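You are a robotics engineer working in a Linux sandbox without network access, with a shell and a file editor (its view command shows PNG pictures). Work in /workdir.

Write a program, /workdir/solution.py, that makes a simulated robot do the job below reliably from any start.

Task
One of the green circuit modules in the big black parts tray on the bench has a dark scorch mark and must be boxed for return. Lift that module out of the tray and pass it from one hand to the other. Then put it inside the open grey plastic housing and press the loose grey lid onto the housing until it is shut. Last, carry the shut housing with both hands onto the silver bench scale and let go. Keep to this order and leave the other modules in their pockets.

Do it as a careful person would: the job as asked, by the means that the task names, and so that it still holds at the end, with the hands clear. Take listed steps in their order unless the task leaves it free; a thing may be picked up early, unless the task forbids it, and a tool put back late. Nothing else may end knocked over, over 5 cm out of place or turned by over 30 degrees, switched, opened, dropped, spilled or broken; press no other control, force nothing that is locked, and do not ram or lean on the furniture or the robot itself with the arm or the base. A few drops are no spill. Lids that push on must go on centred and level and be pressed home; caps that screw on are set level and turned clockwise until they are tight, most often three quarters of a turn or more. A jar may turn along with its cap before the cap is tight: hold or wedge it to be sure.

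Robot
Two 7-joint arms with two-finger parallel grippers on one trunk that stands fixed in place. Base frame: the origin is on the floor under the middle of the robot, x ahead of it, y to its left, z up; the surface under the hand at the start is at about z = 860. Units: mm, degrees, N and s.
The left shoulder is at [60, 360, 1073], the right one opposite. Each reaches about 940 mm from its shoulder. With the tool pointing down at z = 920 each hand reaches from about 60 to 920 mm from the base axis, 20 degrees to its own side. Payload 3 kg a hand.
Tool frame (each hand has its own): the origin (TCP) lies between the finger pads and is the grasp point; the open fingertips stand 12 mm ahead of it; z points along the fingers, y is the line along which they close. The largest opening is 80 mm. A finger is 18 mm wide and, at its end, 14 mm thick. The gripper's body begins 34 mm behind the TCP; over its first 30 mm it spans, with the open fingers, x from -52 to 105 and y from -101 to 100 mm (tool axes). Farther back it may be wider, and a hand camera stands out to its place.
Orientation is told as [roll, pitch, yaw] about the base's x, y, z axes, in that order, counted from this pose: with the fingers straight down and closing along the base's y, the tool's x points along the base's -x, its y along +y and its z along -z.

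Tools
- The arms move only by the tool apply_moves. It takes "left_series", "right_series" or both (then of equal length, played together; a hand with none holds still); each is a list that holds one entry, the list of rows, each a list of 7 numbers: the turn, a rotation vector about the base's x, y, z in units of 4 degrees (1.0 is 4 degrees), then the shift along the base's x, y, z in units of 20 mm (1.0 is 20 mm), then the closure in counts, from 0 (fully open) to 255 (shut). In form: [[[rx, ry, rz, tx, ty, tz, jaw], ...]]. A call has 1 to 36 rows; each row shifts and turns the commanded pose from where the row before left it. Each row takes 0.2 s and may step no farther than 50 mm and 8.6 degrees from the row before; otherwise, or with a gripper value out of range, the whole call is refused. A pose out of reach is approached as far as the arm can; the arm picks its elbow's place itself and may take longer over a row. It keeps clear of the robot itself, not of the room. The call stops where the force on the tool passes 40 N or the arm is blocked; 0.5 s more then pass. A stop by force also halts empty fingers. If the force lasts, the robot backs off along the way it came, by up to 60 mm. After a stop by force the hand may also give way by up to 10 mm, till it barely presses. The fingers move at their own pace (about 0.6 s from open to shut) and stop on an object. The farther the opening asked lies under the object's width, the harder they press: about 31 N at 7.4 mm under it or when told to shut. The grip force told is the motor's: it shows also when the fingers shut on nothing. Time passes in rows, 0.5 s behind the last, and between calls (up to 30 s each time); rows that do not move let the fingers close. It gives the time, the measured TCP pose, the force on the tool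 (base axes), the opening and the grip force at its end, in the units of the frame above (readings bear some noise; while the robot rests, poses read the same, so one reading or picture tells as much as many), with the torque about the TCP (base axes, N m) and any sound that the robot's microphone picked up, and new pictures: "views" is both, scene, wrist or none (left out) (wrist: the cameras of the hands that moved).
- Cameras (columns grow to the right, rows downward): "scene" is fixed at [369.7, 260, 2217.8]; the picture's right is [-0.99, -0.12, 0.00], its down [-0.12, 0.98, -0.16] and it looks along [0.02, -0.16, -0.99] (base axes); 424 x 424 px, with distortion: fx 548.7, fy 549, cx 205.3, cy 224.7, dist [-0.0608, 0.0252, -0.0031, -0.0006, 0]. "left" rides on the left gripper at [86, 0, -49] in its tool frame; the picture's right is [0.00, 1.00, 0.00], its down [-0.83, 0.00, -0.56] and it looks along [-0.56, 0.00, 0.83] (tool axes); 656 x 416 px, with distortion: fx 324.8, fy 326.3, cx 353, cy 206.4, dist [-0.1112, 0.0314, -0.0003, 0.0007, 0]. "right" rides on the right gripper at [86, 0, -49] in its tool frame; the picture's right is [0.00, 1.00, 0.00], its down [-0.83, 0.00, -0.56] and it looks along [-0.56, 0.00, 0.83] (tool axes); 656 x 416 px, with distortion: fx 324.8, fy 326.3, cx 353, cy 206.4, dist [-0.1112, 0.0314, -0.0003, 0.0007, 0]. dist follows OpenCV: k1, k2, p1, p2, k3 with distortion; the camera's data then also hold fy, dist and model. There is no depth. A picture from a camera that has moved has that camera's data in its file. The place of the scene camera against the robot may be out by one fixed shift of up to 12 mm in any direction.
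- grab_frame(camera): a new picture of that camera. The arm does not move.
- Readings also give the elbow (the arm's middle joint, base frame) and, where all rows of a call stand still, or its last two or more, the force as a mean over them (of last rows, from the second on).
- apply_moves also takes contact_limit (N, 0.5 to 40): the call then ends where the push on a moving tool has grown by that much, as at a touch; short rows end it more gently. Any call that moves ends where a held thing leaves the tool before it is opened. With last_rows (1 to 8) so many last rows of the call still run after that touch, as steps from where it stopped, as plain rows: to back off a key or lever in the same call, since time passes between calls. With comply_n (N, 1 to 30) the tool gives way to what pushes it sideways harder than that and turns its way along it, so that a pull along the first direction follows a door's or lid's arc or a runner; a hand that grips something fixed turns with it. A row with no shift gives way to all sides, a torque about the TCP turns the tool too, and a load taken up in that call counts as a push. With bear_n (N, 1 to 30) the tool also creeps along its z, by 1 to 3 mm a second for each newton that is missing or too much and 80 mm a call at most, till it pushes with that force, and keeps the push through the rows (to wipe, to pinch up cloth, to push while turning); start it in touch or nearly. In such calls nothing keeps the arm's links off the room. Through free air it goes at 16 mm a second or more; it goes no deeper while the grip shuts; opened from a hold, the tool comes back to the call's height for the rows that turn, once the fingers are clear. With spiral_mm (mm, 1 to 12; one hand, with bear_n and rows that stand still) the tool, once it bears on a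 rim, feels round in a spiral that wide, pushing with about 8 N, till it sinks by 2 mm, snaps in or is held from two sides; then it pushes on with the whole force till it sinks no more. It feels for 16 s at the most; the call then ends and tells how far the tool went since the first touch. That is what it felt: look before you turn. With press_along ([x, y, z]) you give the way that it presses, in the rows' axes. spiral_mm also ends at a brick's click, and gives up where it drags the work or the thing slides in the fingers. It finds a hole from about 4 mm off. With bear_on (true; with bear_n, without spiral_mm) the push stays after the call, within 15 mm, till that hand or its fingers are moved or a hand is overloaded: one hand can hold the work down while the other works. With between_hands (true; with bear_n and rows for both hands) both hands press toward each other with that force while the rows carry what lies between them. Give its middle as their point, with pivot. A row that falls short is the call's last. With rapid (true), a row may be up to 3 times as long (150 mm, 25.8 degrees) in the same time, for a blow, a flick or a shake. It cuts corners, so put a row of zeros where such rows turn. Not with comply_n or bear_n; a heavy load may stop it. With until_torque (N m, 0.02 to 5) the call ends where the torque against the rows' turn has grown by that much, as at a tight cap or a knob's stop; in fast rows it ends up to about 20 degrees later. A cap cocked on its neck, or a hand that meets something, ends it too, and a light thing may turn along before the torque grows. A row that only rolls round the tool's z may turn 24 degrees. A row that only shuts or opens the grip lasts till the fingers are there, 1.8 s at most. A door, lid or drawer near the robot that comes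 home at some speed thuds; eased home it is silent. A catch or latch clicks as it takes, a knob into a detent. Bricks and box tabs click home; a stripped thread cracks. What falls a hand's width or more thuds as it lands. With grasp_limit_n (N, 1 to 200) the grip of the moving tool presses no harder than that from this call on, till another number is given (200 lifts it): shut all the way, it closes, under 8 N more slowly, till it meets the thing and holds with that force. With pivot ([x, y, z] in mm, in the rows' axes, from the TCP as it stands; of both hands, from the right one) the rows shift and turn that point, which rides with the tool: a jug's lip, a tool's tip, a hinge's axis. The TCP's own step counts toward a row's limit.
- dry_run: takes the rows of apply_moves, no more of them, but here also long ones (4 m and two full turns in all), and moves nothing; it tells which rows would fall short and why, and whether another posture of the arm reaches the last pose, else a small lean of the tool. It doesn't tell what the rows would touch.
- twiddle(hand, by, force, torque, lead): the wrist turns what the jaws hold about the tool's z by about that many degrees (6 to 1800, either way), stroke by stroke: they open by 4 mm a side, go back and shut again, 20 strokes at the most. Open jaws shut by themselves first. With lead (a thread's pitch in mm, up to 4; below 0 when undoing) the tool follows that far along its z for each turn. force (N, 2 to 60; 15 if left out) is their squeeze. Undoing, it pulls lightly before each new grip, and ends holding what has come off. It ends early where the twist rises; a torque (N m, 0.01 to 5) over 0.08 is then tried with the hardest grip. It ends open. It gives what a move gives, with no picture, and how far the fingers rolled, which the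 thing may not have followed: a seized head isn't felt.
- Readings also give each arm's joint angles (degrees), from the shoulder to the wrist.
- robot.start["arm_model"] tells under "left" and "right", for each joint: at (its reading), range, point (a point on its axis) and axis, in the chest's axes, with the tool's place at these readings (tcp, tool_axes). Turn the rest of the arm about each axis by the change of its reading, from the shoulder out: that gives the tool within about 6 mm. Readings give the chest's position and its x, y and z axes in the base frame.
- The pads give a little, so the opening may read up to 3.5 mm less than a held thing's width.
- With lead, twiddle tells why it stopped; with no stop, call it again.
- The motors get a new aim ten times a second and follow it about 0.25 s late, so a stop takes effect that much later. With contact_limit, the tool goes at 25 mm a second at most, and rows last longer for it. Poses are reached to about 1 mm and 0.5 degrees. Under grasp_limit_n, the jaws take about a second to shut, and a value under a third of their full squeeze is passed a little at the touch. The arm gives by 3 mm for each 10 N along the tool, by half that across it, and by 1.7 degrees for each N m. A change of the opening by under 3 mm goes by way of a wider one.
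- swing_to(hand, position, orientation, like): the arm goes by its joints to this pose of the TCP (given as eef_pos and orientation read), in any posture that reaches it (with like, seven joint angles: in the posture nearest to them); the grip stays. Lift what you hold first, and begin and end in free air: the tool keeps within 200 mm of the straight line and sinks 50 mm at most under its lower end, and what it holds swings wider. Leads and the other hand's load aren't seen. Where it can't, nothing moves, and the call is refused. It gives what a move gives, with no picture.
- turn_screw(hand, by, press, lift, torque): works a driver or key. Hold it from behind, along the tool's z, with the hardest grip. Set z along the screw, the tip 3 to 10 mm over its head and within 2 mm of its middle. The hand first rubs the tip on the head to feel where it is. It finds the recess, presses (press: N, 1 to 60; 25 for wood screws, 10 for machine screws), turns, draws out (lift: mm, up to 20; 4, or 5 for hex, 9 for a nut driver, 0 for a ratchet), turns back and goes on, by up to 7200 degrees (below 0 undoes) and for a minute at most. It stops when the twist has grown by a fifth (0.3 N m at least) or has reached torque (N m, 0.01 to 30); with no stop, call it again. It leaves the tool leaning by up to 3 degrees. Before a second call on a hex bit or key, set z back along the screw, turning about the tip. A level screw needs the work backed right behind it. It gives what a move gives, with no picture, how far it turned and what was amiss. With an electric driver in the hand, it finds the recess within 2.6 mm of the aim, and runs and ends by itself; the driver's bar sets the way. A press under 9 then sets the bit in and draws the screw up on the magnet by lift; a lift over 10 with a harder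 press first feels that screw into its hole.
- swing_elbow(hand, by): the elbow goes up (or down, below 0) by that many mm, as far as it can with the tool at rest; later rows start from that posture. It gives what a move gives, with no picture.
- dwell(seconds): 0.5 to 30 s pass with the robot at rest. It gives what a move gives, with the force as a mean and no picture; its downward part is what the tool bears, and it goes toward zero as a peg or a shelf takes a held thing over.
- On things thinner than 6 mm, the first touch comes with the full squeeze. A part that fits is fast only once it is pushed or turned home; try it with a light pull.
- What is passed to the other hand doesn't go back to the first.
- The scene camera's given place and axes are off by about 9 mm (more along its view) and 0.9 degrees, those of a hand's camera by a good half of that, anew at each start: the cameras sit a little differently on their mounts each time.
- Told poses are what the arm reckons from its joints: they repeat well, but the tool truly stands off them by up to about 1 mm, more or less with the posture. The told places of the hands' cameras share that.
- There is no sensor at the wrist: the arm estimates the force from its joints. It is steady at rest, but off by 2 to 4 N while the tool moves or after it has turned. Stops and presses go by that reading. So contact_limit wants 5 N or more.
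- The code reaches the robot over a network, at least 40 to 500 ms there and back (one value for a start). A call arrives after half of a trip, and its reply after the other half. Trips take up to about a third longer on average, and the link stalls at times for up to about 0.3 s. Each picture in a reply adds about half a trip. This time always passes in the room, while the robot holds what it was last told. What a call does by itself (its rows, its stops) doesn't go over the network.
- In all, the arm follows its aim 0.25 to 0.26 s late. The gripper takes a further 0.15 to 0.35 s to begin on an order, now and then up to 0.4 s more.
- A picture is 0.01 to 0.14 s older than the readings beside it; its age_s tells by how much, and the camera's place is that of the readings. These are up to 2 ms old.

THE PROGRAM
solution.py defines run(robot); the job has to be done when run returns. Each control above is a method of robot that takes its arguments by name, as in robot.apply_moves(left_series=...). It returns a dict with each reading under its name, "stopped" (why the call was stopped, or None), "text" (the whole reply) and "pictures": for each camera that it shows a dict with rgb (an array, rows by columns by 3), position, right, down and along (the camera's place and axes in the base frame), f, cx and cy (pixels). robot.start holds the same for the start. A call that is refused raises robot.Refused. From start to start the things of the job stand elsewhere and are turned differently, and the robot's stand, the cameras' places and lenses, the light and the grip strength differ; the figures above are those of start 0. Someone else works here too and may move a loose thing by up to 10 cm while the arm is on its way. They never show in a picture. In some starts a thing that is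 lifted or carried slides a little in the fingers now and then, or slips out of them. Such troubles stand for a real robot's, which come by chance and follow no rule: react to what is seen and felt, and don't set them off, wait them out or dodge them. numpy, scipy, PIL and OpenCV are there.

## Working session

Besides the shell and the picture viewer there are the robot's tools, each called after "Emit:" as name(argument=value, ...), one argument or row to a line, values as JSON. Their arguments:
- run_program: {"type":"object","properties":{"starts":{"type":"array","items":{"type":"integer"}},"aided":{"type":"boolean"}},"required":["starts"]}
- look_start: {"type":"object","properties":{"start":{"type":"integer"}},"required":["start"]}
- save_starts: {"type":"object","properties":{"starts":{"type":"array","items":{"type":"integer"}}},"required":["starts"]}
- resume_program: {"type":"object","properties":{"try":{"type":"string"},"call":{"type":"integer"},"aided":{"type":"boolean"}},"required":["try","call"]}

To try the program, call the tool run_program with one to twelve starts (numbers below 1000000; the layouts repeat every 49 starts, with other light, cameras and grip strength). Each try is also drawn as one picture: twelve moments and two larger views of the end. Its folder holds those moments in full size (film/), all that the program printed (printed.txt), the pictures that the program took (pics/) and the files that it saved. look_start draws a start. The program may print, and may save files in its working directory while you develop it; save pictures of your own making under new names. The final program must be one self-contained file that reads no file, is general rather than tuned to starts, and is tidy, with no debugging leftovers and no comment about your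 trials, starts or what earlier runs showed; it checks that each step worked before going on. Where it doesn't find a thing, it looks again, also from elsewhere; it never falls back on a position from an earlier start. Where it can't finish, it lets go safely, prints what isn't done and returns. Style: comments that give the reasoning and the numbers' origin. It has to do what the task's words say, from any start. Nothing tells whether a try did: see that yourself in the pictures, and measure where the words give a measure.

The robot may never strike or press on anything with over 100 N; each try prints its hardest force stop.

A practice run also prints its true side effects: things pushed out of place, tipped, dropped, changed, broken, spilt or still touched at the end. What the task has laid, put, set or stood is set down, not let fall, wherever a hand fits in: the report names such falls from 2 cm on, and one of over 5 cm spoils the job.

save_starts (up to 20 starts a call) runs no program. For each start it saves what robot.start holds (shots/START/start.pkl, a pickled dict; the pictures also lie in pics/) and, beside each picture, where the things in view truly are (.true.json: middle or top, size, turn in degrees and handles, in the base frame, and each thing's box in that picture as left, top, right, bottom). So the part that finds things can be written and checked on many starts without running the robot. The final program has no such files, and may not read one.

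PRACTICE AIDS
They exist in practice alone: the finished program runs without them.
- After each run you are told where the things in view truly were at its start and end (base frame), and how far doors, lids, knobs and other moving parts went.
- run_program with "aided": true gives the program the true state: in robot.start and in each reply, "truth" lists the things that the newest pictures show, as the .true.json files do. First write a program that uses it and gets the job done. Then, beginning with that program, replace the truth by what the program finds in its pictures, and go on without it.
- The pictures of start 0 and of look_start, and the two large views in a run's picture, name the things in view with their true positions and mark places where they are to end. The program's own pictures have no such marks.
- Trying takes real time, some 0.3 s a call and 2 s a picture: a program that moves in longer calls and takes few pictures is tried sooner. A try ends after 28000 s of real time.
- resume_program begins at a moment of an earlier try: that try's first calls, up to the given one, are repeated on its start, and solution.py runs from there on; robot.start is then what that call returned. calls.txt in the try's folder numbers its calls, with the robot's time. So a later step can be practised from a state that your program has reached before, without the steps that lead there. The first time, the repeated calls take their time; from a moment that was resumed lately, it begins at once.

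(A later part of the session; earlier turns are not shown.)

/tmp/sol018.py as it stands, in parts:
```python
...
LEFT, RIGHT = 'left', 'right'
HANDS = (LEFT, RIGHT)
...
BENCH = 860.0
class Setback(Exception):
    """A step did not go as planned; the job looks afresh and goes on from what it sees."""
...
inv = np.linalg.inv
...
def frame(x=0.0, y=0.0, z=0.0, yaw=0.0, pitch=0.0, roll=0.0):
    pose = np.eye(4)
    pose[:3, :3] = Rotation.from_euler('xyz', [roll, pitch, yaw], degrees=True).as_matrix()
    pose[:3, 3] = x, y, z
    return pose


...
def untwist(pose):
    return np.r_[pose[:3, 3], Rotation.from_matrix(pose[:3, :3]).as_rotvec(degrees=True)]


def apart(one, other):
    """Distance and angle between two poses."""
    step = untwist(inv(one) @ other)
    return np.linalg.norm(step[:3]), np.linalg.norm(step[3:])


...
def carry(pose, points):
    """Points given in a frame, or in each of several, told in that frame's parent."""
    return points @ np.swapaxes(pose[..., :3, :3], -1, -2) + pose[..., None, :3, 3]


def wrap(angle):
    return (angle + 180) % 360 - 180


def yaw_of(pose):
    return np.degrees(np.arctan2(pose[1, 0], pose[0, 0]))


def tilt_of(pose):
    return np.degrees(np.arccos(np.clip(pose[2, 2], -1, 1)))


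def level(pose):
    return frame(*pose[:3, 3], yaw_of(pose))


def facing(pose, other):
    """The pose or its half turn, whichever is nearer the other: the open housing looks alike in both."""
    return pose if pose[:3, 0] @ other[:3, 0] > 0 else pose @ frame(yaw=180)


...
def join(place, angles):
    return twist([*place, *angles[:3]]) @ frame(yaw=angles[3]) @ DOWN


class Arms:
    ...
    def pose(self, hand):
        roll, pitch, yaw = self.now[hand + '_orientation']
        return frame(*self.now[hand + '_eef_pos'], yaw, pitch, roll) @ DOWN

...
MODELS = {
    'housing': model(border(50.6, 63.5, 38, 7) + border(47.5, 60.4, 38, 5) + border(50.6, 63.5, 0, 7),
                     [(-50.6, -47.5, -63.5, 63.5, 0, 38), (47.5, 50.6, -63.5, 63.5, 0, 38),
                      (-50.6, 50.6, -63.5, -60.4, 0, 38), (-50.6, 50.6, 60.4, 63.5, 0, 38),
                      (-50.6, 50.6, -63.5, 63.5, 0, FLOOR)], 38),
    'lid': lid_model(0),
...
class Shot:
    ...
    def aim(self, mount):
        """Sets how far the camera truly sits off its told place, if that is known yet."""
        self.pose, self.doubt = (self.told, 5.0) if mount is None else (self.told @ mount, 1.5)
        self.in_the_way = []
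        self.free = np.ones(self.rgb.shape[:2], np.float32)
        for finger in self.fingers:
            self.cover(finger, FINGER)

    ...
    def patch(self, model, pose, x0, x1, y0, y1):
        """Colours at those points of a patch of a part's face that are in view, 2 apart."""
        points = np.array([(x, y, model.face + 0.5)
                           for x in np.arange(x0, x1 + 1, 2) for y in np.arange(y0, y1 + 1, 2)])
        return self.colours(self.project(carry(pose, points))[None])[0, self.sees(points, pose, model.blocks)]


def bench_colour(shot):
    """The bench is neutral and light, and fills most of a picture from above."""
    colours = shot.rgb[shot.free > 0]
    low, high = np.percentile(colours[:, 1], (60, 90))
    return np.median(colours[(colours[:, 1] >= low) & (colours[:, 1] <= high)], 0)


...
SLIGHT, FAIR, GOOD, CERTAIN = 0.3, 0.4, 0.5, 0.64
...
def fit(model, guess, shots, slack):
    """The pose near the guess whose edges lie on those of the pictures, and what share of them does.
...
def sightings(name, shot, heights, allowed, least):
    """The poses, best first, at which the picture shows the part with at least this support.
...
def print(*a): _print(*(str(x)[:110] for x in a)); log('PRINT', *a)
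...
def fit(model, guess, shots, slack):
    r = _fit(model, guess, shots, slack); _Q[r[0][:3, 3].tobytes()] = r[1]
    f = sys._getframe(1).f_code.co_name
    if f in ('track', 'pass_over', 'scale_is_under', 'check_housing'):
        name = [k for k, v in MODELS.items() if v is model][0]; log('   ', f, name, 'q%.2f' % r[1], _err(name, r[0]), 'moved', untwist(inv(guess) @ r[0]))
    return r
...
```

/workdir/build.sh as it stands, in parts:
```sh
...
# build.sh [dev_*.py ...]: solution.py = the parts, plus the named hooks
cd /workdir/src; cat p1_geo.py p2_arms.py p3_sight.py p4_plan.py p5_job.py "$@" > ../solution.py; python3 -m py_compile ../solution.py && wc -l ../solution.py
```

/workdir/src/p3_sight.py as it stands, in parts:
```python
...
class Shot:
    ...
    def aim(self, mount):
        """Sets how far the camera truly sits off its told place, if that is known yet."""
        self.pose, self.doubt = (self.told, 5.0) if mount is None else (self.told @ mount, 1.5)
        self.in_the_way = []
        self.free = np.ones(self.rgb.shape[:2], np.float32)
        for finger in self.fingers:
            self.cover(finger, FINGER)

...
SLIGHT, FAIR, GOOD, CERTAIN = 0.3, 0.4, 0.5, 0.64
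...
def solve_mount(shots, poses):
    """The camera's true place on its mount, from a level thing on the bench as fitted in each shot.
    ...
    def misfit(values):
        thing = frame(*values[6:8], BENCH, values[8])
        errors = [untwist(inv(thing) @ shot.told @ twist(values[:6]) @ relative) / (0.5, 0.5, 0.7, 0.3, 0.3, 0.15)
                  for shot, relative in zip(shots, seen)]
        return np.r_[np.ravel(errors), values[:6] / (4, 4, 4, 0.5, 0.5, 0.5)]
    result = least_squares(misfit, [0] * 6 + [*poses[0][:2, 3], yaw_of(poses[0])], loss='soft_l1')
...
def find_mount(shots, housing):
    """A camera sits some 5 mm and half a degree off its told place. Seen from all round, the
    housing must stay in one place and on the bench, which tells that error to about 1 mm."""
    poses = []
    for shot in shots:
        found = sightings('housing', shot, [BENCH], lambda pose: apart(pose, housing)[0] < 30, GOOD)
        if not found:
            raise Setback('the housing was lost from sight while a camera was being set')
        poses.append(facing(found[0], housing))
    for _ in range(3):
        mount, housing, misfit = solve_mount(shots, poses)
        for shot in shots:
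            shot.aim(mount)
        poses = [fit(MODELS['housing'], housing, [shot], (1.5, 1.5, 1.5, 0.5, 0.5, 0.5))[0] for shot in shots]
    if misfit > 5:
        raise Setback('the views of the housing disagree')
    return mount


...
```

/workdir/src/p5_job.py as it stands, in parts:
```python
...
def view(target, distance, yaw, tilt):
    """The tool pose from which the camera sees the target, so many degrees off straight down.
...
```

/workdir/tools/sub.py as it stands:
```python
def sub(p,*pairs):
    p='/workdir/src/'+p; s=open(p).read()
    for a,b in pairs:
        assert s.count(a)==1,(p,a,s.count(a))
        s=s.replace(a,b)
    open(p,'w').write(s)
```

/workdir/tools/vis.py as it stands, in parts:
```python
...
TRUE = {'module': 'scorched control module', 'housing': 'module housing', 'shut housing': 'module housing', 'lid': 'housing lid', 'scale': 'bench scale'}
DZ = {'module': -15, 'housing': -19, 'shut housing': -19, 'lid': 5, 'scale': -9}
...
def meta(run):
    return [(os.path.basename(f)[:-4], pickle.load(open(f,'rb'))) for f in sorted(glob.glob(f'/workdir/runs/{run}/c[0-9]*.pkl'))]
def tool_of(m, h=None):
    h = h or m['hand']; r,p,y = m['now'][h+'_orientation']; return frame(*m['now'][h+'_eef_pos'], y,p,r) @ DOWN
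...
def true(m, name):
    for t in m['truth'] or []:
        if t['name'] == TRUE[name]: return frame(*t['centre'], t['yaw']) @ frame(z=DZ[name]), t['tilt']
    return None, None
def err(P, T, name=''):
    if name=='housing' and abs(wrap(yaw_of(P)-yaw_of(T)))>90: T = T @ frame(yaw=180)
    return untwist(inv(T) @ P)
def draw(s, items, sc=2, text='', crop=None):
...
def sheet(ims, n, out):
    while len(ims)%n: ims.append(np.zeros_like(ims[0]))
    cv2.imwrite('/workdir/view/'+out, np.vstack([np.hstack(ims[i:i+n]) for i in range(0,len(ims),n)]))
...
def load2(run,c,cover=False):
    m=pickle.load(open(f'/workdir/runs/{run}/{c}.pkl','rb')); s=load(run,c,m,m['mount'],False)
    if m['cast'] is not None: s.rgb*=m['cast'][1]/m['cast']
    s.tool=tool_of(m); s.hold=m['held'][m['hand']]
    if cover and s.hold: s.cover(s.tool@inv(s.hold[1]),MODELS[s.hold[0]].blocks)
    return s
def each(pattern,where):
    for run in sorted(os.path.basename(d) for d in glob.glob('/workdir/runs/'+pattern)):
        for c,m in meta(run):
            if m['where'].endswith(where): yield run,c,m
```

View /workdir/view/a.png

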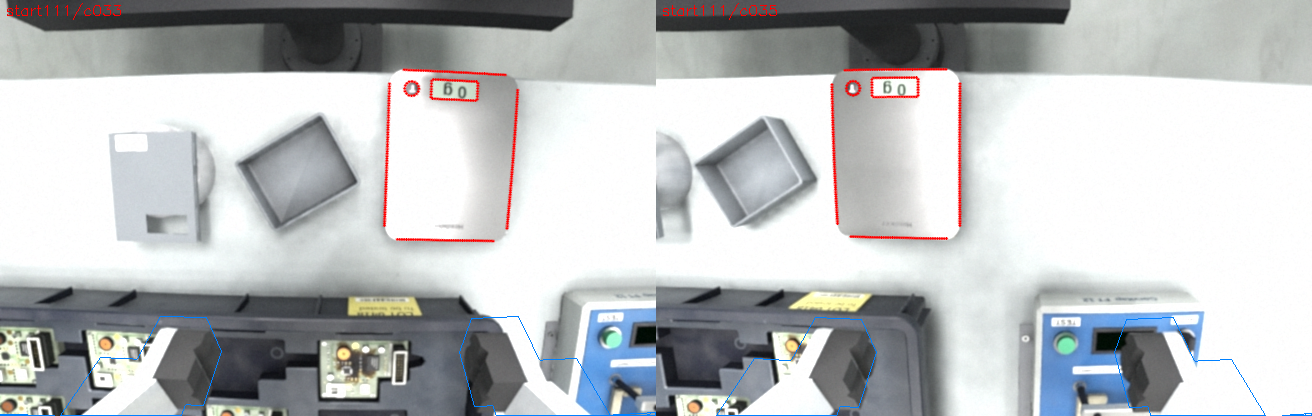

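```bash
cd /workdir && python3 tools/ev.py '018_start113' | cut -c1-150 | head -60; grep mounts runs/018_start113/log.txt; python3 tools/ev.py '018_start115' | cut -c1-150 | head -24
```

```text
== 018_start113
PRINT Setback: the views of the housing disagree
43 spot housing 1 q0.80 err [-0.9 3.4 12.3] yaw 0.4 tilt 0.1/0 cpu 0
PRINT Setback: the views of the housing disagree
68 spot housing 1 q0.79 err [-1.5 3.9 12. ] yaw 0.4 tilt 0.1/0 cpu 0
PRINT Setback: the views of the housing disagree
95 spot housing 1 q0.80 err [-0.9 3.7 12.3] yaw 0.4 tilt 0.1/0 cpu 0
PRINT Setback: the views of the housing disagree
122 spot housing 1 q0.80 err [-0.8 3.8 11.9] yaw 0.4 tilt 0.2/0 cpu 0
133 spot lid 1 q0.73 err [-1.9 2.9 8.5] yaw -0 tilt 0.7/0 cpu 1
135 spot lid 1 q0.70 err [-1.9 -0.4 5.6] yaw 0.1 tilt 1/0 cpu 0
140 furniture err: edge 0 front -1 left 3 tester -21 1
143 spot housing 1 q0.69 err [-2.1 3.5 0.2] yaw 0.5 tilt 0.2/0 cpu 0
159 in_hand module q0.58 err [ 3.4 -1.4 4.4] yaw -0.2 tilt 0.7/0 vs nominal [ 2.2 -3. 3.5 -0.5 0.1 -0.4]
161 pass_over module side q0.52 err [ 3.9 -1.8 5.6] yaw -0 tilt 0.6/0 moved [ 0.7 -0.3 1.2 0.4 -0.7 0.2]
168 in_hand module side q0.43 err [4.3 0.5 6.8] yaw 0.1 tilt 15.3/15 vs nominal [ 2.3 -0.7 0. 0. 0.3 0.1]
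169 track housing q0.40 err [-2.5 4.2 0.1] yaw 0.2 tilt 0.2/0 moved [-0.4 0.7 -0.1 0.1 -0. -0.3]
171 t354 put_module_in.feel 21 r [371, 24, 933] F[0, -2, -4] w73.2 STOP row 11 (right hand): touch
PRINT Setback: the module met the housing on its way in
179 in_hand module side q0.53 err [ 4.4 -0.4 5.8] yaw 0.4 tilt 13.4/13 vs nominal [ 1.2 -0.7 5.7 0.3 9.2 0.1]
180 track housing q0.49 err [0.2 0.9 0.6] yaw 0.2 tilt 0.8/0 moved [ 0.7 -0.5 0.7 -0. 0.5 -0.4]
182 t379 put_module_in.feel 21 r [369, 22, 908] F[1, 0, -1] w73.2 STOP row 21 (right hand): touch
183 check_housing housing q0.15 err [-0.2 0.4 0.6] yaw 0.4 tilt 0.8/0 moved [-1.2 0.1 0. -0. 0. 0.2]
PRINT Setback: the housing is not where it was
191 in_hand module side q0.47 err [3.9 0.1 5.3] yaw -0.1 tilt 14/13 vs nominal [ 0.7 -0.8 6.7 0.2 10.9 0. ]
198 spot module 1 q0.70 err [-1.4 1.9 3.7] yaw 0.4 tilt 0.9/0 cpu 0
200 spot housing 1 q0.69 err [-2.3 3.7 0.5] yaw -0.1 tilt 0.2/0 cpu 0
202 spot lid 1 q0.72 err [-2.1 -0.4 5.5] yaw 0.1 tilt 0.9/0 cpu 0
205 track lid q0.77 err [0.9 0.3 7.6] yaw 0.4 tilt 0.6/0 moved [ 2.9 0.9 2.1 -1.4 -0.2 0.3]
209 t434 shut_lid.pick.take_up.move 5 r [492, -164, 948] F[0, 1, 0] w0 STOP row 5 (right hand): the held thing left the tool
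PRINT Setback: a move was stopped (row 5 (right hand): the held thing left the tool
214 spot lid 1 q0.67 err [-1.6 -0.8 6.3] yaw -0.2 tilt 6.8/7 cpu 0
216 spot lid 1 q0.69 err [-1.3 -1. 6. ] yaw -0.2 tilt 6.5/7 cpu 0
219 track lid q0.84 err [1.3 1.4 7.5] yaw -0 tilt 7.4/7 moved [ 2.4 2.4 2. -1.5 -0.5 0.1]
PRINT Setback: the right hand has missed the lid
228 spot lid 1 q0.66 err [-1.4 -1.4 6.4] yaw 0.1 tilt 6.7/7 cpu 0
230 spot lid 3 q0.63 err [-1.4 -1.4 6.3] yaw 0.1 tilt 6.7/7 cpu 8
233 track lid q0.75 err [1.6 1.1 7.8] yaw 0.4 tilt 7.9/7 moved [ 2.8 2.5 2. -1.7 -0.4 0.2]
237 t501 shut_lid.pick.take_up.move 5 r [497, -185, 946] F[-1, 0, 1] w0 STOP row 5 (right hand): the held thing left the tool
PRINT Setback: a move was stopped (row 5 (right hand): the held thing left the tool
242 spot lid 1 q0.71 err [-2.8 -0.2 6.6] yaw 0.5 tilt 7.2/8 cpu 0
244 spot lid 1 q0.68 err [-2.7 -0.3 6.8] yaw 0.5 tilt 7.4/8 cpu 0
247 track lid q0.45 err [0.8 1.9 7.7] yaw 0.7 tilt 8.4/8 moved [ 3.4 2.2 1.3 -1.2 -0.2 0.2]
PRINT Setback: the right hand has missed the lid
256 spot lid 0 cpu 9
258 spot lid 1 q0.63 err [-0.3 4.1 2.7] yaw 1.1 tilt 21.3/23 cpu 9
260 spot lid 1 q0.74 err [-0.2 -1.4 5.9] yaw 0.2 tilt 22.7/23 cpu 0
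262 spot lid 1 q0.67 err [-2.3 -1. 7.3] yaw 0.3 tilt 22.7/23 cpu 3
264 t575 shut_lid.pick.take_up.grasp.travel.move 5 r [556, -216, 989] F[2, 1, 10] w58.8 STOP row 5 (right hand): the force on the tool passed its limi
PRINT Setback: a move was stopped (row 5 (right hand): the force on the tool passed its limit at 47 N (the readings are from after the stop)
269 spot lid 0 cpu 9
271 spot lid 1 q0.60 err [-0.5 4.3 1.9] yaw 1.2 tilt 21.1/23 cpu 9
273 spot lid 1 q0.73 err [-0.1 -1.7 6. ] yaw 0.3 tilt 22.8/23 cpu 1
275 spot lid 0 cpu 9
277 spot lid 1 q0.62 err [-0.2 4.1 2.2] yaw 1 tilt 21.4/23 cpu 9
279 spot lid 1 q0.75 err [-0.3 -1.7 6.6] yaw 0.3 tilt 22.8/23 cpu 3
281 t637 shut_lid.pick.take_up.grasp.travel.move 14 r [556, -220, 989] F[1, -1, 6] w55.8 STOP row 14 (right hand): the force on the tool passed its li
PRINT Setback: a move was stopped (row 14 (right hand): the force on the tool passed its limit at 52 N (the readings are from after the stop)
PRINT Not done: shutting the lid; carrying the housing onto the scale
cpu 108.772274175
    mounts [ 1.8  9.1 -9.9  0.1  0.8  0.1] [ 0.9 -0.4  5.4  0.  -0.5 -0.2]
== 018_start115
33 spot scale 1 q0.73 err [ 1.7 3.5 -0.7] yaw -0.1 tilt 0.6/0 cpu 1
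35 spot scale 1 q0.66 err [-0.1 2.6 -2.7] yaw -0.5 tilt 0.2/0 cpu 0
35 furniture err: edge 6 front -1 left 20 tester -19 -4
43 spot module 1 q0.79 err [ 0.9 -0.1 -5.6] yaw -0.4 tilt 1.1/0 cpu 0
46 track module q0.67 err [ 5.9 0.3 -4.2] yaw -0.1 tilt 0.5/0 moved [ 4.8 0.4 1.4 -0.4 0.8 0.3]
48 t102 pick.take_up.grasp.feel 12 l [601, 113, 940] F[0, -1, 2] w30.3 STOP row 12 (left hand): touch
54 in_hand module q0.47 err [ 1.2 0.6 -0.5] yaw -0.3 tilt 8/9 vs nominal [-8.7 -0.2 -5.2 -0.7 8.1 -0.3]
PRINT Setback: the module has shifted in the right hand
67 t150 pick.set_down.feel 17 r [350, -448, 877] F[0, 0, 0] w73.3 STOP row 17 (right hand): touch
82 spot housing 1 q0.69 err [-2.6 2.7 -0.3] yaw -0.2 tilt 0.2/0 cpu 0
85 in_hand module side q0.35 err [-0.7 0. 0.1] yaw -1.2 tilt 16.4/16 vs nominal [ 0.9 0.5 0.6 -0.2 -0.3 -0.1]
86 track housing q0.51 err [-0.5 2.6 -0.5] yaw -0.4 tilt 0.1/0 moved [ 2.2 -0. -0.2 0.1 0. -0.2]
89 check_housing housing q0.31 err [-0.3 2.3 0.4] yaw -0.7 tilt 0.2/0 moved [ 0.2 -0.3 0.9 -0. -0.3 -0.3]
106 in_hand lid q0.66 err [-0.9 -0.6 3. ] yaw -0.1 tilt 1.2/4 vs nominal [-0.1 -0.4 2. 1.2 0.8 0.5]
112 t266 shut_lid.put_lid_on.feel 13 r [372, -78, 910] F[1, 0, 1] w42.7 STOP row 3 (right hand): touch
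117 t275 shut_lid.press_lid.feel 13 r [376, -19, 916] F[0, 0, 1] w0 STOP row 9 (right hand): touch HEARD snap
118 proud 0.8
125 spot shut housing 1 q0.71 err [-3.4 1.5 -5.9] yaw 0.7 tilt 0.8/0 cpu 0
127 spot scale 1 q0.59 err [-0.3 2.7 -2.2] yaw -0.4 tilt 0.1/0 cpu 1
133 track shut housing q0.43 err [ 2.6 4. -5.3] yaw 0.7 tilt 0.4/0 moved [5.8 2.7 0.5 0.6 0.5 0. ]
140 scale_is_under scale q0.49 err [-0.5 -0.6 -2.3] yaw -0.4 tilt 1.4/0 moved [-0.1 -3.6 -0.1 -1.4 -0.4 0. ]
147 spot shut housing 1 q0.70 err [-3.9 1.4 -6.7] yaw 0.7 tilt 0.4/0 cpu 0
148 scale_is_under scale q0.59 err [-0.8 3.6 -4.4] yaw -0.4 tilt 0.6/0 moved [-0.6 0.8 -2.1 -0.6 0.1 0.1]
```

```bash
cd /workdir && rm -f view/*.png; grep -E "PIC|PRINT" runs/018_start113/log.txt | head -40 | cut -c1-60 | tr '\n' ';' | cut -c1-900; echo; cat > /tmp/t4.py <<'EOF'
import sys; sys.path.insert(0,'/workdir/tools')
from vis import *
ims=[]
def cal(run,hand):
    L=[(c,m) for c,m in meta(run) if m['where']=='get_bearings.look_at' and m['hand']==hand and 'housing' in m['at'] and m['now'][hand+'_eef_pos'][2]<1200][:4]
    return [load2(run,c) for c,m in L]
for run,hand in (('018_start113',LEFT),('018_start113',RIGHT),('018_start115',LEFT)):
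    shots=cal(run,hand); T,_=true(shots[0].m,'housing'); H=shots[0].m['at']['housing']
    for s in shots:
        s.aim(None)
        f=sightings('housing',s,[BENCH],lambda p: apart(p,H)[0]<30,GOOD); P=facing(f[0],T)
        P2,q2=fit(MODELS['housing'],P,[s],(4,4,8,1,1,2))
        print(s.tag,hand,err(P,T),'%.2f'%fit(MODELS['housing'],P,[s],(.1,)*6)[1],err(P2,T),'%.2f'%q2)
        if run=='018_start113': ims.append(draw(s,[(MODELS['housing'],P,(0,0,255))],1.5,crop=(380,380)))
sheet(ims,4,'a.png')
EOF
OMP_NUM_THREADS=1 python3 /tmp/t4.py; grep mounts runs/018_start115/log.txt
```

```text
3 PIC left get_bearings.look_at  | module ([640.0, 220.0, 92;5 PIC left get_bearings.locate.hunches.look_at  ;7 PIC left get_bearings.locate.look_at  ;9 PIC left get_bearings.look_at  ;11 PIC left get_bearings.look_at  ;13 PIC left get_bearings.look_at  ;15 PIC left get_bearings.look_at  ;18 PIC right get_bearings.locate.look_at  ;20 PIC right get_bearings.look_at  ;22 PIC right get_bearings.look_at  ;24 PIC right get_bearings.look_at  ;26 PIC right get_bearings.look_at  ;PRINT Setback: the views of the housing disagree;30 PIC left get_bearings.look_at  ;32 PIC left get_bearings.locate.look_at  ;34 PIC left get_bearings.look_at  ;36 PIC left get_bearings.look_at  ;38 PIC left get_bearings.look_at  ;40 PIC left get_bearings.look_at  ;43 PIC right get_bearings.locate.look_at  ;45 PIC right get_bearings.look_at  ;47 PIC right get_bearings.look_at  ;49 PIC right get_bearings.look_at  ;51 PIC

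start113/c009 left [ 7.6  5.6 -9.2  0.2  0.2  0.7] 0.83 [ 7.6  5.7 -9.2  0.4  0.3  0.7] 0.83
start113/c011 left [10.4 -0.7 -9.2  0.1  0.   0.7] 0.77 [10.4 -0.7 -9.3  0.1  0.   0.7] 0.77
start113/c013 left [  4.4  -6.6 -12.6  -0.6  -0.1   0.4] 0.80 [  4.5  -6.7 -12.7  -0.9  -0.2   0.4] 0.82
start113/c015 left [ -2.4   4.6 -13.3   0.4   0.4   0.4] 0.82 [ -2.5   4.6 -13.5   0.5   0.6   0.3] 0.82
start113/c020 right [ 2.9 -2.7 12.6 -0.  -0.3  0.4] 0.80 [ 3.  -2.8 12.8 -0.3 -0.6  0.3] 0.81
start113/c022 right [ 2.   1.6  5.8  0.2 -0.4  0.2] 0.66 [ 4.1 -0.4 11.9  0.4 -0.8  0.1] 0.76
start113/c024 right [-0.3  3.3  6.5  0.4  0.2  0.3] 0.69 [-3.2  0.7 12.2  0.4  0.3  0.4] 0.77
start113/c026 right [ 4.9  0.7 11.6 -0.4 -0.2  0.6] 0.84 [ 5.   0.7 11.7 -0.5 -0.3  0.6] 0.84
start115/c009 left [ -3.    5.7 -13.8  -0.1   0.1   0.1] 0.81 [ -3.1   5.7 -14.   -0.1   0.3   0.2] 0.82
start115/c011 left [  1.6   6.5 -14.3  -0.1   0.1   0.2] 0.86 [  1.6   6.5 -14.4   0.    0.2   0.2] 0.86
start115/c013 left [ 5.1 -2.2 -8.9  0.2 -0.7 -0. ] 0.71 [  0.5   0.7 -17.3   0.5   0.3  -0. ] 0.82
start115/c015 left [-3.7  2.  -9.6 -0.3  0.5 -0. ] 0.66 [  1.   -2.2 -17.1  -0.3   0.4  -0. ] 0.80
    mounts [-0.3  5.5 -7.5 -0.4  0.3  0.2] [ 0.4 -0.9  0.4 -0.1 -0.  -0.1]
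```

View /workdir/view/a.png

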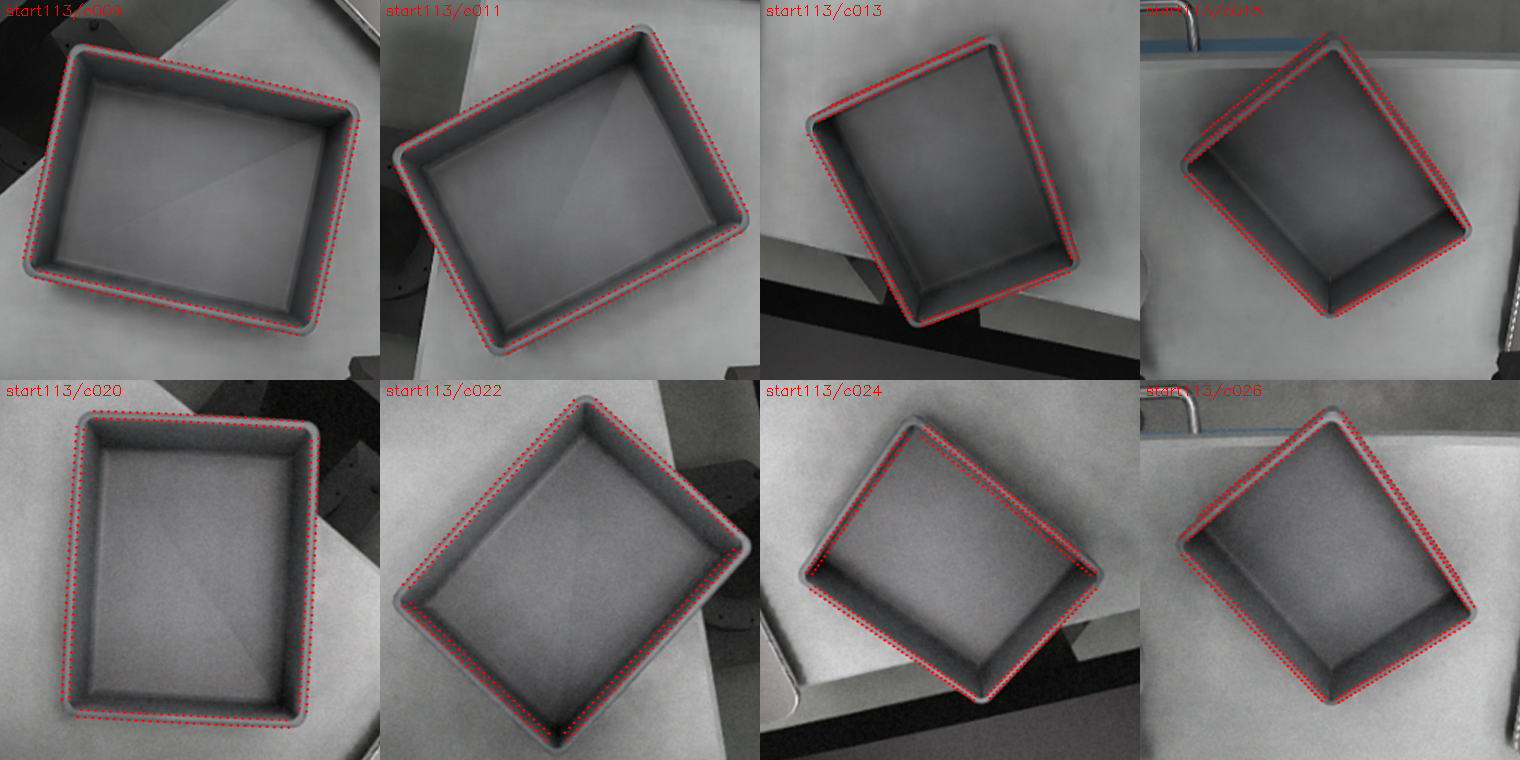

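```bash
cd /workdir && python3 - <<'EOF'
import sys; sys.path.insert(0,'/workdir/tools')
from sub import sub
sub('p3_sight.py',
("(self.told, 5.0) if mount is None","(self.told, 8.0) if mount is None"),
("values[:6] / (4, 4, 4, 0.5, 0.5, 0.5)]","values[:6] / (4, 4, 9, 0.5, 0.5, 0.5)]"),
('''    """A camera sits some 5 mm and half a degree off its told place. Seen from all round, the
    housing must stay in one place and on the bench, which tells that error to about 1 mm."""
    poses = []
    for shot in shots:
        found = sightings('housing', shot, [BENCH], lambda pose: apart(pose, housing)[0] < 30, GOOD)
        if not found:
            raise Setback('the housing was lost from sight while a camera was being set')
        poses.append(facing(found[0], housing))
    for _ in range(3):
        mount, housing, misfit = solve_mount(shots, poses)
        for shot in shots:
            shot.aim(mount)
        poses = [fit(MODELS['housing'], housing, [shot], (1.5, 1.5, 1.5, 0.5, 0.5, 0.5))[0] for shot in shots]
    if misfit > 5:
        raise Setback('the views of the housing disagree')
    return mount
''','''    """A camera sits some 5 mm and half a degree off its told place, and more along its view.

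    Seen from all round, the housing must stay in one place and on the bench, which tells that
    error to about 1 mm. From 6 too near or too far, the rim's inner edge passes for its outer one
    on two sides. So the search sets out from several distances, and the best supported end wins.
    """
    model, guesses, ends = MODELS['housing'], [], []
    for shot in shots:
        found = sightings('housing', shot, [BENCH], lambda pose: apart(pose, housing)[0] < 35, FAIR)
        if not found:
            raise Setback('the housing was lost from sight while a camera was being set')
        guesses.append(facing(found[0], housing))
    for nearer in range(-20, 21, 5):
        poses = []
        for shot, guess in zip(shots, guesses):
            shot.aim(frame(z=nearer))
            sight = (guess @ frame(z=model.face))[:3, 3] - shot.told[:3, 3]
            on_bench = shot.pose[:3, 3] + sight * (BENCH + model.face - shot.pose[2, 3]) / sight[2]
            poses.append(fit(model, frame(*on_bench[:2], BENCH, yaw_of(guess)), [shot], (3, 3, 2.5, 0.7, 0.7, 1))[0])
        for _ in range(2):
            mount, place = solve_mount(shots, poses)[:2]
            for shot in shots:
                shot.aim(mount)
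            poses, supports = zip(*(fit(model, place, [shot], (1.5, 1.5, 1.5, 0.5, 0.5, 0.5)) for shot in shots))
        mount, _, misfit = solve_mount(shots, poses)
        ends.append((np.mean(supports) - 0.01 * misfit, misfit, mount))
    support, misfit, mount = max(ends, key=lambda end: end[0])
    if support < GOOD or misfit > 5:
        raise Setback('the views of the housing disagree')
    return mount
'''))
EOF
cat > tools/calib.py <<'EOF'
import sys; sys.path.insert(0,'/workdir/tools')
from vis import *
import builtins
def cal(run,hand):
    A=meta(run); L=[(c,m) for c,m in A if m['where']=='get_bearings.look_at' and m['hand']==hand and 'housing' in m['at'] and m['now'][hand+'_eef_pos'][2]<1200][:4]
    return [load2(run,c) for c,m in L],[m for c,m in A if m['hand']==hand][-1]['mount']
E=[]
def max(x,*a,**k):
    if 'key' in k and isinstance(x,list) and len(x[0])==3: E[:]=x
    return builtins.max(x,*a,**k)
import vis; vis.max=max
runs=sorted(os.path.basename(d) for p in sys.argv[2:] for d in glob.glob('/workdir/runs/'+p))
for run in runs[int(sys.argv[1])::2]:
  for hand in HANDS:
    shots,old=cal(run,hand); T,_=true(shots[0].m,'housing'); H=shots[0].m['at']['housing']
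    for s in shots: s.aim(None)
    t=time.process_time()
    try: M=find_mount(shots,H)
    except Setback as e: print(run,hand,'FAIL',e); continue
    t=time.process_time()-t
    errs=[]
    for s in shots:
        s.aim(M); errs.append(err(fit(MODELS['housing'],T,[s],(2,2,3,.7,.7,1))[0],T)[:3])
    d=untwist(inv(old)@M) if old is not None else np.zeros(6)
    best=builtins.max(E,key=lambda e:e[0]); rival=[e[0] for e in E if apart(e[2],M)[0]>2.5]
    flag=np.abs(d[:3]).max()>1.5 or np.abs(errs).max()>2 or (rival and best[0]-builtins.max(rival)<0.03) or best[1]>3.5
    if flag: print(run[:3]+run[9:],hand[0],untwist(M)[:3],'vs old',d[:3],'err',np.abs(errs).max(0),'q%.2f mis%.1f rival %.2f t%.0f'%(best[0],best[1],builtins.max(rival+[0]),t),flush=True)
EOF
export OMP_NUM_THREADS=1; (timeout 560 python3 tools/calib.py 0 '017_*' '018_*' > /tmp/c0.txt 2>&1 & timeout 560 python3 tools/calib.py 1 '017_*' '018_*' > /tmp/c1.txt 2>&1; wait); cat /tmp/c0.txt /tmp/c1.txt
```

```text
018113 r [-0.5 -1.9 12.2] vs old [-1.3 -1.5  6.9] err [0.5 0.4 0.6] q0.78 mis1.4 rival 0.65 t12
018115 l [ -0.    7.3 -14.9] vs old [ 0.3  1.9 -7.4] err [0.5 0.6 0.9] q0.81 mis1.8 rival 0.73 t12
```

```bash
cd /workdir && for s in 123 114; do python3 tools/ev.py "018_start$s" | cut -c1-135 | grep -v "furniture\|cpu [0-9.]*$\|proud\|snap" | head -34; done
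```

```text
== 018_start123
55 in_hand module q0.47 err [-0.1 0.8 -0.1] yaw 0.1 tilt 0.5/1 vs nominal [ 0.4 -0.6 -1.1 0.2 -0.1 -0.1]
63 t164 put_module_in.travel.move 27 r [430, -1, 1012] F[1, 2, -2] w0 STOP row 7 (right hand): the held thing left the tool HEARD thud
PRINT Setback: a move was stopped (row 7 (right hand): the held thing left the tool
76 track module q0.23 err [ -1.2 -17.6 -2.5] yaw -0.8 tilt 1.1/0 moved [ 1. -1.3 -2.1 0.3 -0.6 -0.5]
PRINT Setback: the module is not where it was
96 t281 pick.set_down.feel 17 r [545, -262, 890] F[0, 0, 1] w15.9 STOP row 17 (right hand): touch
PRINT Setback: the module has shifted in the right hand
141 t392 pick.set_down.feel 17 r [510, -309, 876] F[-1, 0, 0] w73.6 STOP row 17 (right hand): touch
148 track module q0.54 err [-2.5 1.3 -0.7] yaw 0.5 tilt 1/0 moved [-1.8 0.5 -0.6 0.1 -0.4 0. ]
PRINT Setback: the module has shifted in the right hand
174 t470 loc.travel.park.move 7 r [509, -311, 927] F[-1, 0, 0] w0 STOP row 3 (right hand): the held thing left the tool
PRINT Setback: a move was stopped (row 3 (right hand): the held thing left the tool
190 t514 pick.take_up.grasp.feel 12 r [510, -310, 875] F[1, 1, 2] w80 STOP row 12 (right hand): touch
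198 in_hand module side q0.40 err [-0.3 0.4 1.7] yaw 0.2 tilt 14.8/16 vs nominal [ 0.8 0.2 1.6 -0.1 1.9 0. ]
221 in_hand lid q0.71 err [0.3 0. 1.9] yaw 0.7 tilt 3.8/6 vs nominal [ 0.3 0.3 -1. 3.4 1.1 0.7]
227 t595 shut_lid.put_lid_on.feel 12 r [483, 217, 910] F[-1, 0, 1] w43 STOP row 6 (right hand): touch
== 018_start114
53 t141 pass_over.travel.move 20 l [566, 113, 1022] F[1, -1, -1] w0 STOP row 9 (left hand): the held thing left the tool
PRINT Setback: a move was stopped (row 9 (left hand): the held thing left the tool
79 in_hand module side q0.41 err [ 0.1 -0.3 1.3] yaw -0.1 tilt 17/17 vs nominal [ 2. 0.4 -2.1 0. -2.8 -0. ]
100 in_hand lid q0.68 err [ 1.7 -0.8 2.6] yaw 1.4 tilt 2.5/5 vs nominal [0.8 1.7 0.6 2.1 1.6 0.7]
103 t316 shut_lid.put_lid_on.feel 8 r [340, 66, 922] F[1, 0, 2] w42.7 STOP row 8 (right hand): touch
PRINT Setback: the lid met the housing too soon
PRINT Setback: the lid has shifted in the right hand
115 t353 shut_lid.pick.set_down.feel 17 r [321, -51, 882] F[0, -1, 2] w41.9 STOP row 16 (right hand): touch
139 t423 shut_lid.put_lid_on.feel 11 r [334, 53, 909] F[-1, -1, -2] w42.9 STOP row 6 (right hand): touch
```

```bash
cd /workdir; rm -f view/*.png; cat > /tmp/t5.py <<'EOF'
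import sys; sys.path.insert(0,'/workdir/tools')
from vis import *
ims=[]
for run,c,m in each('018_*','box_module.put_module_in'):
    n=int(c[1:])
    if os.path.exists(f'/workdir/runs/{run}/c{n-1:03d}.pkl') or run[-3:] not in ('123','115'): continue
    s=load2(run,c); nom=s.tool@inv(s.hold[1])
    fits=[fit(MODELS['module side'],s.tool@frame(pitch=p)@inv(s.hold[1]),[s],(2, 0.7, 2, 0.4, 3, 0.4)) for p in (0,-2,2,-5,5,-9,9)]
    t=[x for x in m['truth'] if x['name']==TRUE['module']][0]
    P=max(fits,key=lambda f:f[1])[0]
    print(run,c,'tilt',t['tilt'],'true centre in nominal',carry(inv(nom),np.array([t['centre']]))[0]-(0,0,15),' '.join('%+.0f:%.2f'%(untwist(inv(nom)@P)[4],q) for P,q in fits))
    ims+= [draw(s,[(MODELS['module side'],P,(0,0,255))],1.2)[290:]]
sheet(ims,2,'a.png')
EOF
OMP_NUM_THREADS=1 python3 /tmp/t5.py
```

```text
018_start115 c063 tilt 14 true centre in nominal [-1.   0.5  0.2] -0:0.23 -0:0.26 -2:0.29 +2:0.17 -5:0.23 +6:0.09 -9:0.24
018_start115 c085 tilt 16 true centre in nominal [1.5 0.6 0.4] -0:0.35 -0:0.35 -1:0.35 +2:0.20 -5:0.17 +6:0.11 -9:0.29
018_start123 c115 tilt 18 true centre in nominal [-0.4  0.2 -2.5] -5:0.27 -1:0.20 -5:0.27 +2:0.08 -5:0.29 +6:0.10 -9:0.22
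018_start123 c137 tilt 15 true centre in nominal [ 2.3  0.5 -0.3] +1:0.22 +1:0.21 +0:0.22 +6:0.15 -4:0.17 +8:0.14 -7:0.22
018_start123 c158 tilt 15 true centre in nominal [2.1 0.4 1.2] +0:0.23 +2:0.27 -4:0.22 +3:0.29 -4:0.22 +7:0.16 -8:0.28
018_start123 c198 tilt 16 true centre in nominal [ 1.4  0.3 -0.2] +1:0.37 +2:0.40 -1:0.25 +2:0.39 -4:0.21 +7:0.15 -8:0.18
```

View /workdir/view/a.png

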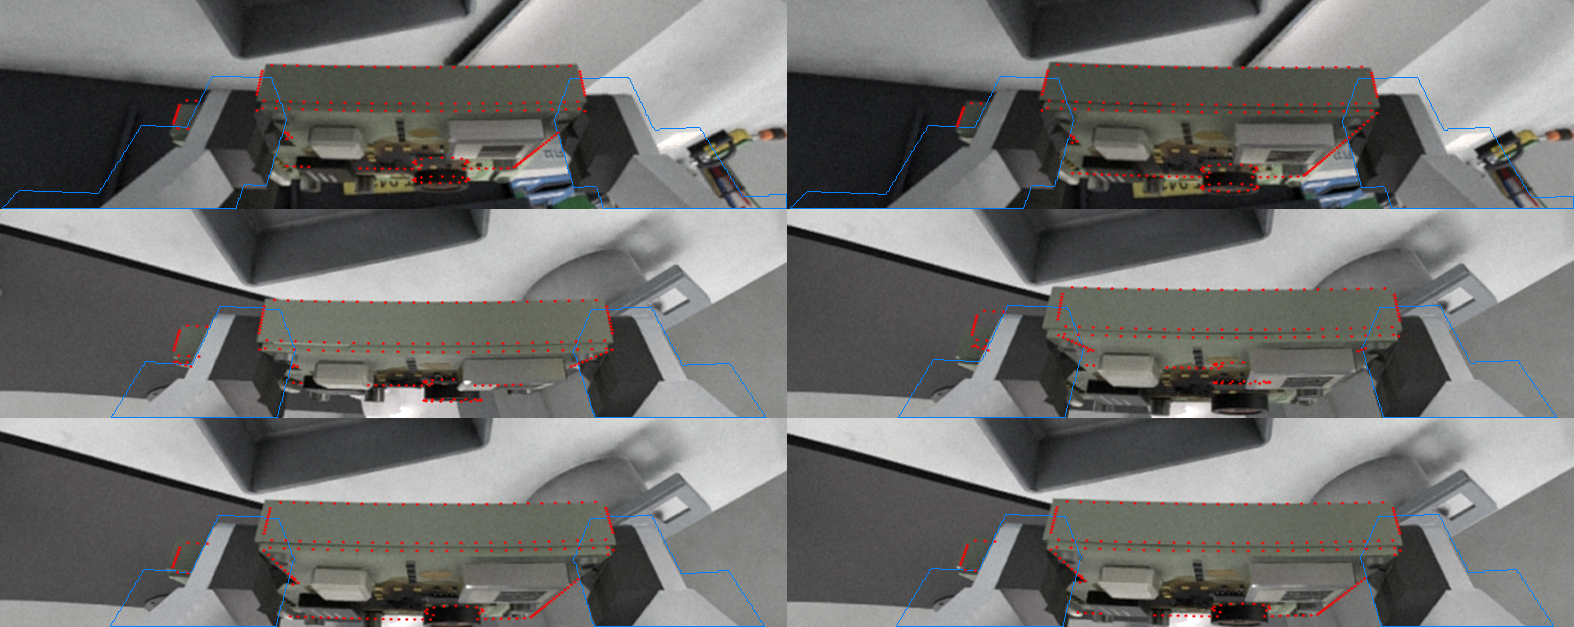

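```bash
cd /workdir && cat > /tmp/t6.py <<'EOF'
import sys; sys.path.insert(0,'/workdir/tools')
from vis import *
kind=sys.argv[1]
where,name,mod,slacks={'m':('box_module.put_module_in','module','module side',[(2,.7,2,.4,3,.4),(2,1.5,2,1,3,1),(2,1.5,2,1.5,2,1.5),(3,2,2,1,2,1)]),
 'l':('shut_lid.put_lid_on','lid','lid',[(1,2,3,3,1,.7),(1.5,2,3,5,1.5,1),(2,2,2,2,2,1)])}[kind]
R={k:[] for k in slacks}
for run,c,m in each('01[478]_*',where):
    n=int(c[1:])
    if os.path.exists(f'/workdir/runs/{run}/c{n-1:03d}.pkl') or run in('018_start113','014_start4') or true(m,name)[0] is None: continue
    s=load2(run,c); nom=s.tool@inv(s.hold[1]); t=[x for x in m['truth'] if x['name']==TRUE[name]][0]
    for k in slacks:
        fits=[fit(MODELS[mod],s.tool@frame(pitch=p)@inv(s.hold[1]),[s],k) for p in (0,-2,2,-5,5,-9,9)]
        P,q=max(fits,key=lambda f:f[1]-0.01*apart(f[0],nom)[1])
        e=level(P)[:3,:3].T@((P@frame(z=-DZ[name]))[:3,3]-t['centre'])
        R[k].append([q,*e,wrap(yaw_of(P)-t['yaw']),tilt_of(P)-t['tilt'],t['tilt']])
np.set_printoptions(precision=2)
for k,r in R.items():
    r=np.array(r); print(k,len(r),'q',np.percentile(r[:,0],[0,10,50]),'mean',r[:,1:6].mean(0),'sd',r[:,1:6].std(0),'max',np.abs(r[:,1:6]).max(0))
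if kind=='l': print([(int(b),round(float(a+b),1)) for a,b in r[:,5:]])
EOF
export OMP_NUM_THREADS=1; (python3 /tmp/t6.py m > /tmp/a.txt 2>&1 & python3 /tmp/t6.py l > /tmp/b.txt 2>&1; wait); cat /tmp/a.txt /tmp/b.txt
```

```text
(2, 0.7, 2, 0.4, 3, 0.4) 39 q [0.22 0.34 0.53] mean [-0.42 -0.25  1.01 -0.05 -0.06] sd [0.81 0.69 0.85 0.48 0.65] max [2.27 1.69 2.5  1.19 2.34]
(2, 1.5, 2, 1, 3, 1) 39 q [0.28 0.37 0.53] mean [-0.2  -0.15  1.01  0.03  0.04] sd [0.81 0.79 0.75 0.57 0.63] max [2.36 1.72 2.63 1.27 2.08]
(2, 1.5, 2, 1.5, 2, 1.5) 39 q [0.28 0.37 0.53] mean [-0.21 -0.13  1.03 -0.02 -0.  ] sd [0.84 0.8  0.75 0.57 0.62] max [2.39 1.71 2.57 1.36 1.97]
(3, 2, 2, 1, 2, 1) 39 q [0.29 0.36 0.54] mean [-0.19 -0.14  1.04 -0.01 -0.  ] sd [0.85 0.8  0.76 0.56 0.62] max [2.34 1.72 2.58 1.31 2.08]
(1, 2, 3, 3, 1, 0.7) 42 q [0.2  0.63 0.71] mean [-0.01 -1.04  0.98  0.36 -0.72] sd [0.77 0.91 1.52 0.46 1.61] max [2.15 3.68 8.57 1.43 9.45]
(1.5, 2, 3, 5, 1.5, 1) 42 q [0.22 0.67 0.72] mean [-0.03 -1.08  0.76  0.31 -0.58] sd [0.83 0.93 1.37 0.44 1.58] max [2.16 4.09 8.21 1.35 9.77]
(2, 2, 2, 2, 2, 1) 42 q [0.24 0.67 0.73] mean [-0.   -1.09  0.68  0.25 -0.46] sd [0.85 0.87 1.48 0.41 1.47] max [2.16 3.22 8.75 0.88 8.96]
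[(0, 0.9), (1, 0.9), (1, 0.6), (1, 0.2), (0, 0.3), (1, 0.9), (0, 0.3), (1, 0.2), (1, 0.5), (1, 0.5), (1, 0.5), (1, 0.6), (0, 0.2), (5, 4.3), (4, 3.1), (1, 0.9), (1, 0.9), (1, 0.8), (1, 0.3), (1, 0.4), (0, 0.8), (1, 0.8), (5, 4.3), (4, 3.3), (0, 1.0), (0, 0.4), (0, 0.3), (0, 0.2), (0, 0.3), (1, 0.7), (1, 0.6), (0, 1.0), (5, 4.6), (16, 7.0), (1, 0.4), (4, 1.6), (1, 0.2), (0, 0.3), (1, 0.6), (6, 4.5), (1, 0.4), (0, 0.3)]
```

```bash
cd /workdir && cat > /tmp/t7.py <<'EOF'
import sys; sys.path.insert(0,'/workdir/tools')
from vis import *
np.set_printoptions(precision=2)
S=[];L=[];B={}
for run in sorted(os.path.basename(d) for d in glob.glob('/workdir/runs/01[478]_*')):
  n=0
  for c,m in meta(run):
    if not m['where'].endswith('look_at') or m['mount'] is None or int(c[1:])>160: continue
    if (run,m['hand']) not in B: B[run,m['hand']]=bench_colour(load2(run,c))[1]
    T,_=true(m,'scale')
    if T is None or not ('hunches' in m['where'] and m['hand']==LEFT or 'scale' in m['at'] and apart(tool_of(m),T)[0]<290 and tool_of(m)[2,3]>1080): continue
    s=load2(run,c); M=MODELS['scale']; P,q=fit(M,T,[s],(3,3,3,.7,.7,1))
    if q<.45: continue
    row=[]
    for Q in (P,P@frame(yaw=180)):
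        b=s.patch(M,Q,46,64,-94,-77)[:,1]; p=s.patch(M,Q,35,43,-95,-75)[:,1]; d=s.patch(M,Q,-26,26,-95,-77)[:,1]
        if min(len(b),len(p),len(d))<30: row+=[np.nan]*3; continue
        row+=[np.median(b)/np.median(p),np.percentile(b,15)/np.median(p),np.percentile(d,5)/np.percentile(d,80)]
    S.append(row)
    if row[1]>.65 or row[4]<.85: print(run,c,'%.2f'%q,np.array(row))
S=np.array(S); print(len(S)); print(np.nanpercentile(S,[0,5,50,95,100],axis=0)); print(np.sort(np.round(list(B.values()))).astype(int))
EOF
OMP_NUM_THREADS=1 python3 /tmp/t7.py
```

```text
014_start20 c140 0.79 [0.48 0.26 0.4  0.82 0.76 0.85]
014_start28 c104 0.75 [0.43 0.26 0.31 0.85 0.81 0.6 ]
014_start36 c120 0.74 [0.59 0.46 0.31 0.97 0.84 0.37]
014_start40 c115 0.84 [0.44 0.25 0.25 0.76 0.7  0.74]
017_start4 c120 0.80 [0.46 0.31 0.39 0.76 0.68 0.8 ]
017_start51 c106 0.77 [0.41 0.21 0.37 0.81 0.73 0.62]
017_start52 c041 0.76 [ nan  nan  nan 0.89 0.83 0.91]
017_start52 c106 0.62 [0.55 0.31 0.9  0.9  0.83 0.61]
017_start55 c123 0.65 [0.39 0.22 0.37 0.78 0.69 0.73]
017_start56 c109 0.79 [0.47 0.25 0.39 0.81 0.72 0.59]
017_start57 c106 0.66 [0.37 0.23 0.32 0.78 0.69 0.78]
017_start58 c108 0.77 [0.36 0.28 0.31 0.77 0.69 0.71]
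017_start59 c120 0.70 [0.39 0.24 0.29 0.82 0.76 0.55]
018_start111 c033 0.67 [0.92 0.7  0.54 0.94 0.93 0.83]
018_start111 c035 0.65 [0.83 0.68 0.61 1.02 1.01 0.85]
018_start111 c067 0.69 [0.94 0.7  0.54 0.95 0.93 0.85]
018_start111 c069 0.67 [0.84 0.69 0.58 1.06 1.05 0.85]
018_start111 c103 0.68 [0.91 0.67 0.53 0.94 0.93 0.8 ]
018_start111 c105 0.64 [0.84 0.7  0.56 1.06 1.05 0.85]
018_start111 c140 0.68 [0.95 0.73 0.55 0.94 0.93 0.77]
018_start111 c142 0.66 [0.84 0.67 0.61 1.04 1.04 0.85]
018_start112 c133 0.77 [0.43 0.26 0.5  0.88 0.81 0.61]
018_start115 c127 0.74 [0.54 0.31 0.7  0.87 0.81 0.56]
018_start117 c106 0.67 [0.61 0.43 0.21 0.8  0.73 0.46]
018_start120 c033 0.81 [0.51 0.3  0.43 0.74 0.68 0.86]
018_start120 c118 0.75 [0.43 0.26 0.4  0.79 0.71 0.65]
018_start121 c106 0.67 [0.56 0.35 0.44 0.84 0.78 0.63]
018_start125 c121 0.81 [0.46 0.24 0.28 0.78 0.71 0.57]
103
[[0.36 0.21 0.21 0.74 0.68 0.37]
 [0.4  0.24 0.28 0.78 0.7  0.55]
 [0.54 0.34 0.42 1.   0.98 0.73]
 [0.84 0.69 0.67 1.11 1.07 0.89]
 [0.95 0.73 0.9  1.22 1.13 0.96]]
[141 146 149 154 155 156 156 156 156 158 159 159 159 159 161 161 162 163 163 164 164 166 170 171 173 174 175 177 177 178 179 180 180 181 181 182 182 182 182 183 185 186 187 188 188 189 189 190 191
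 192 193 193 194 194 197 198 198 198 200 201 201 202 202 204 205 205 209 214 214 221 224 255]
```

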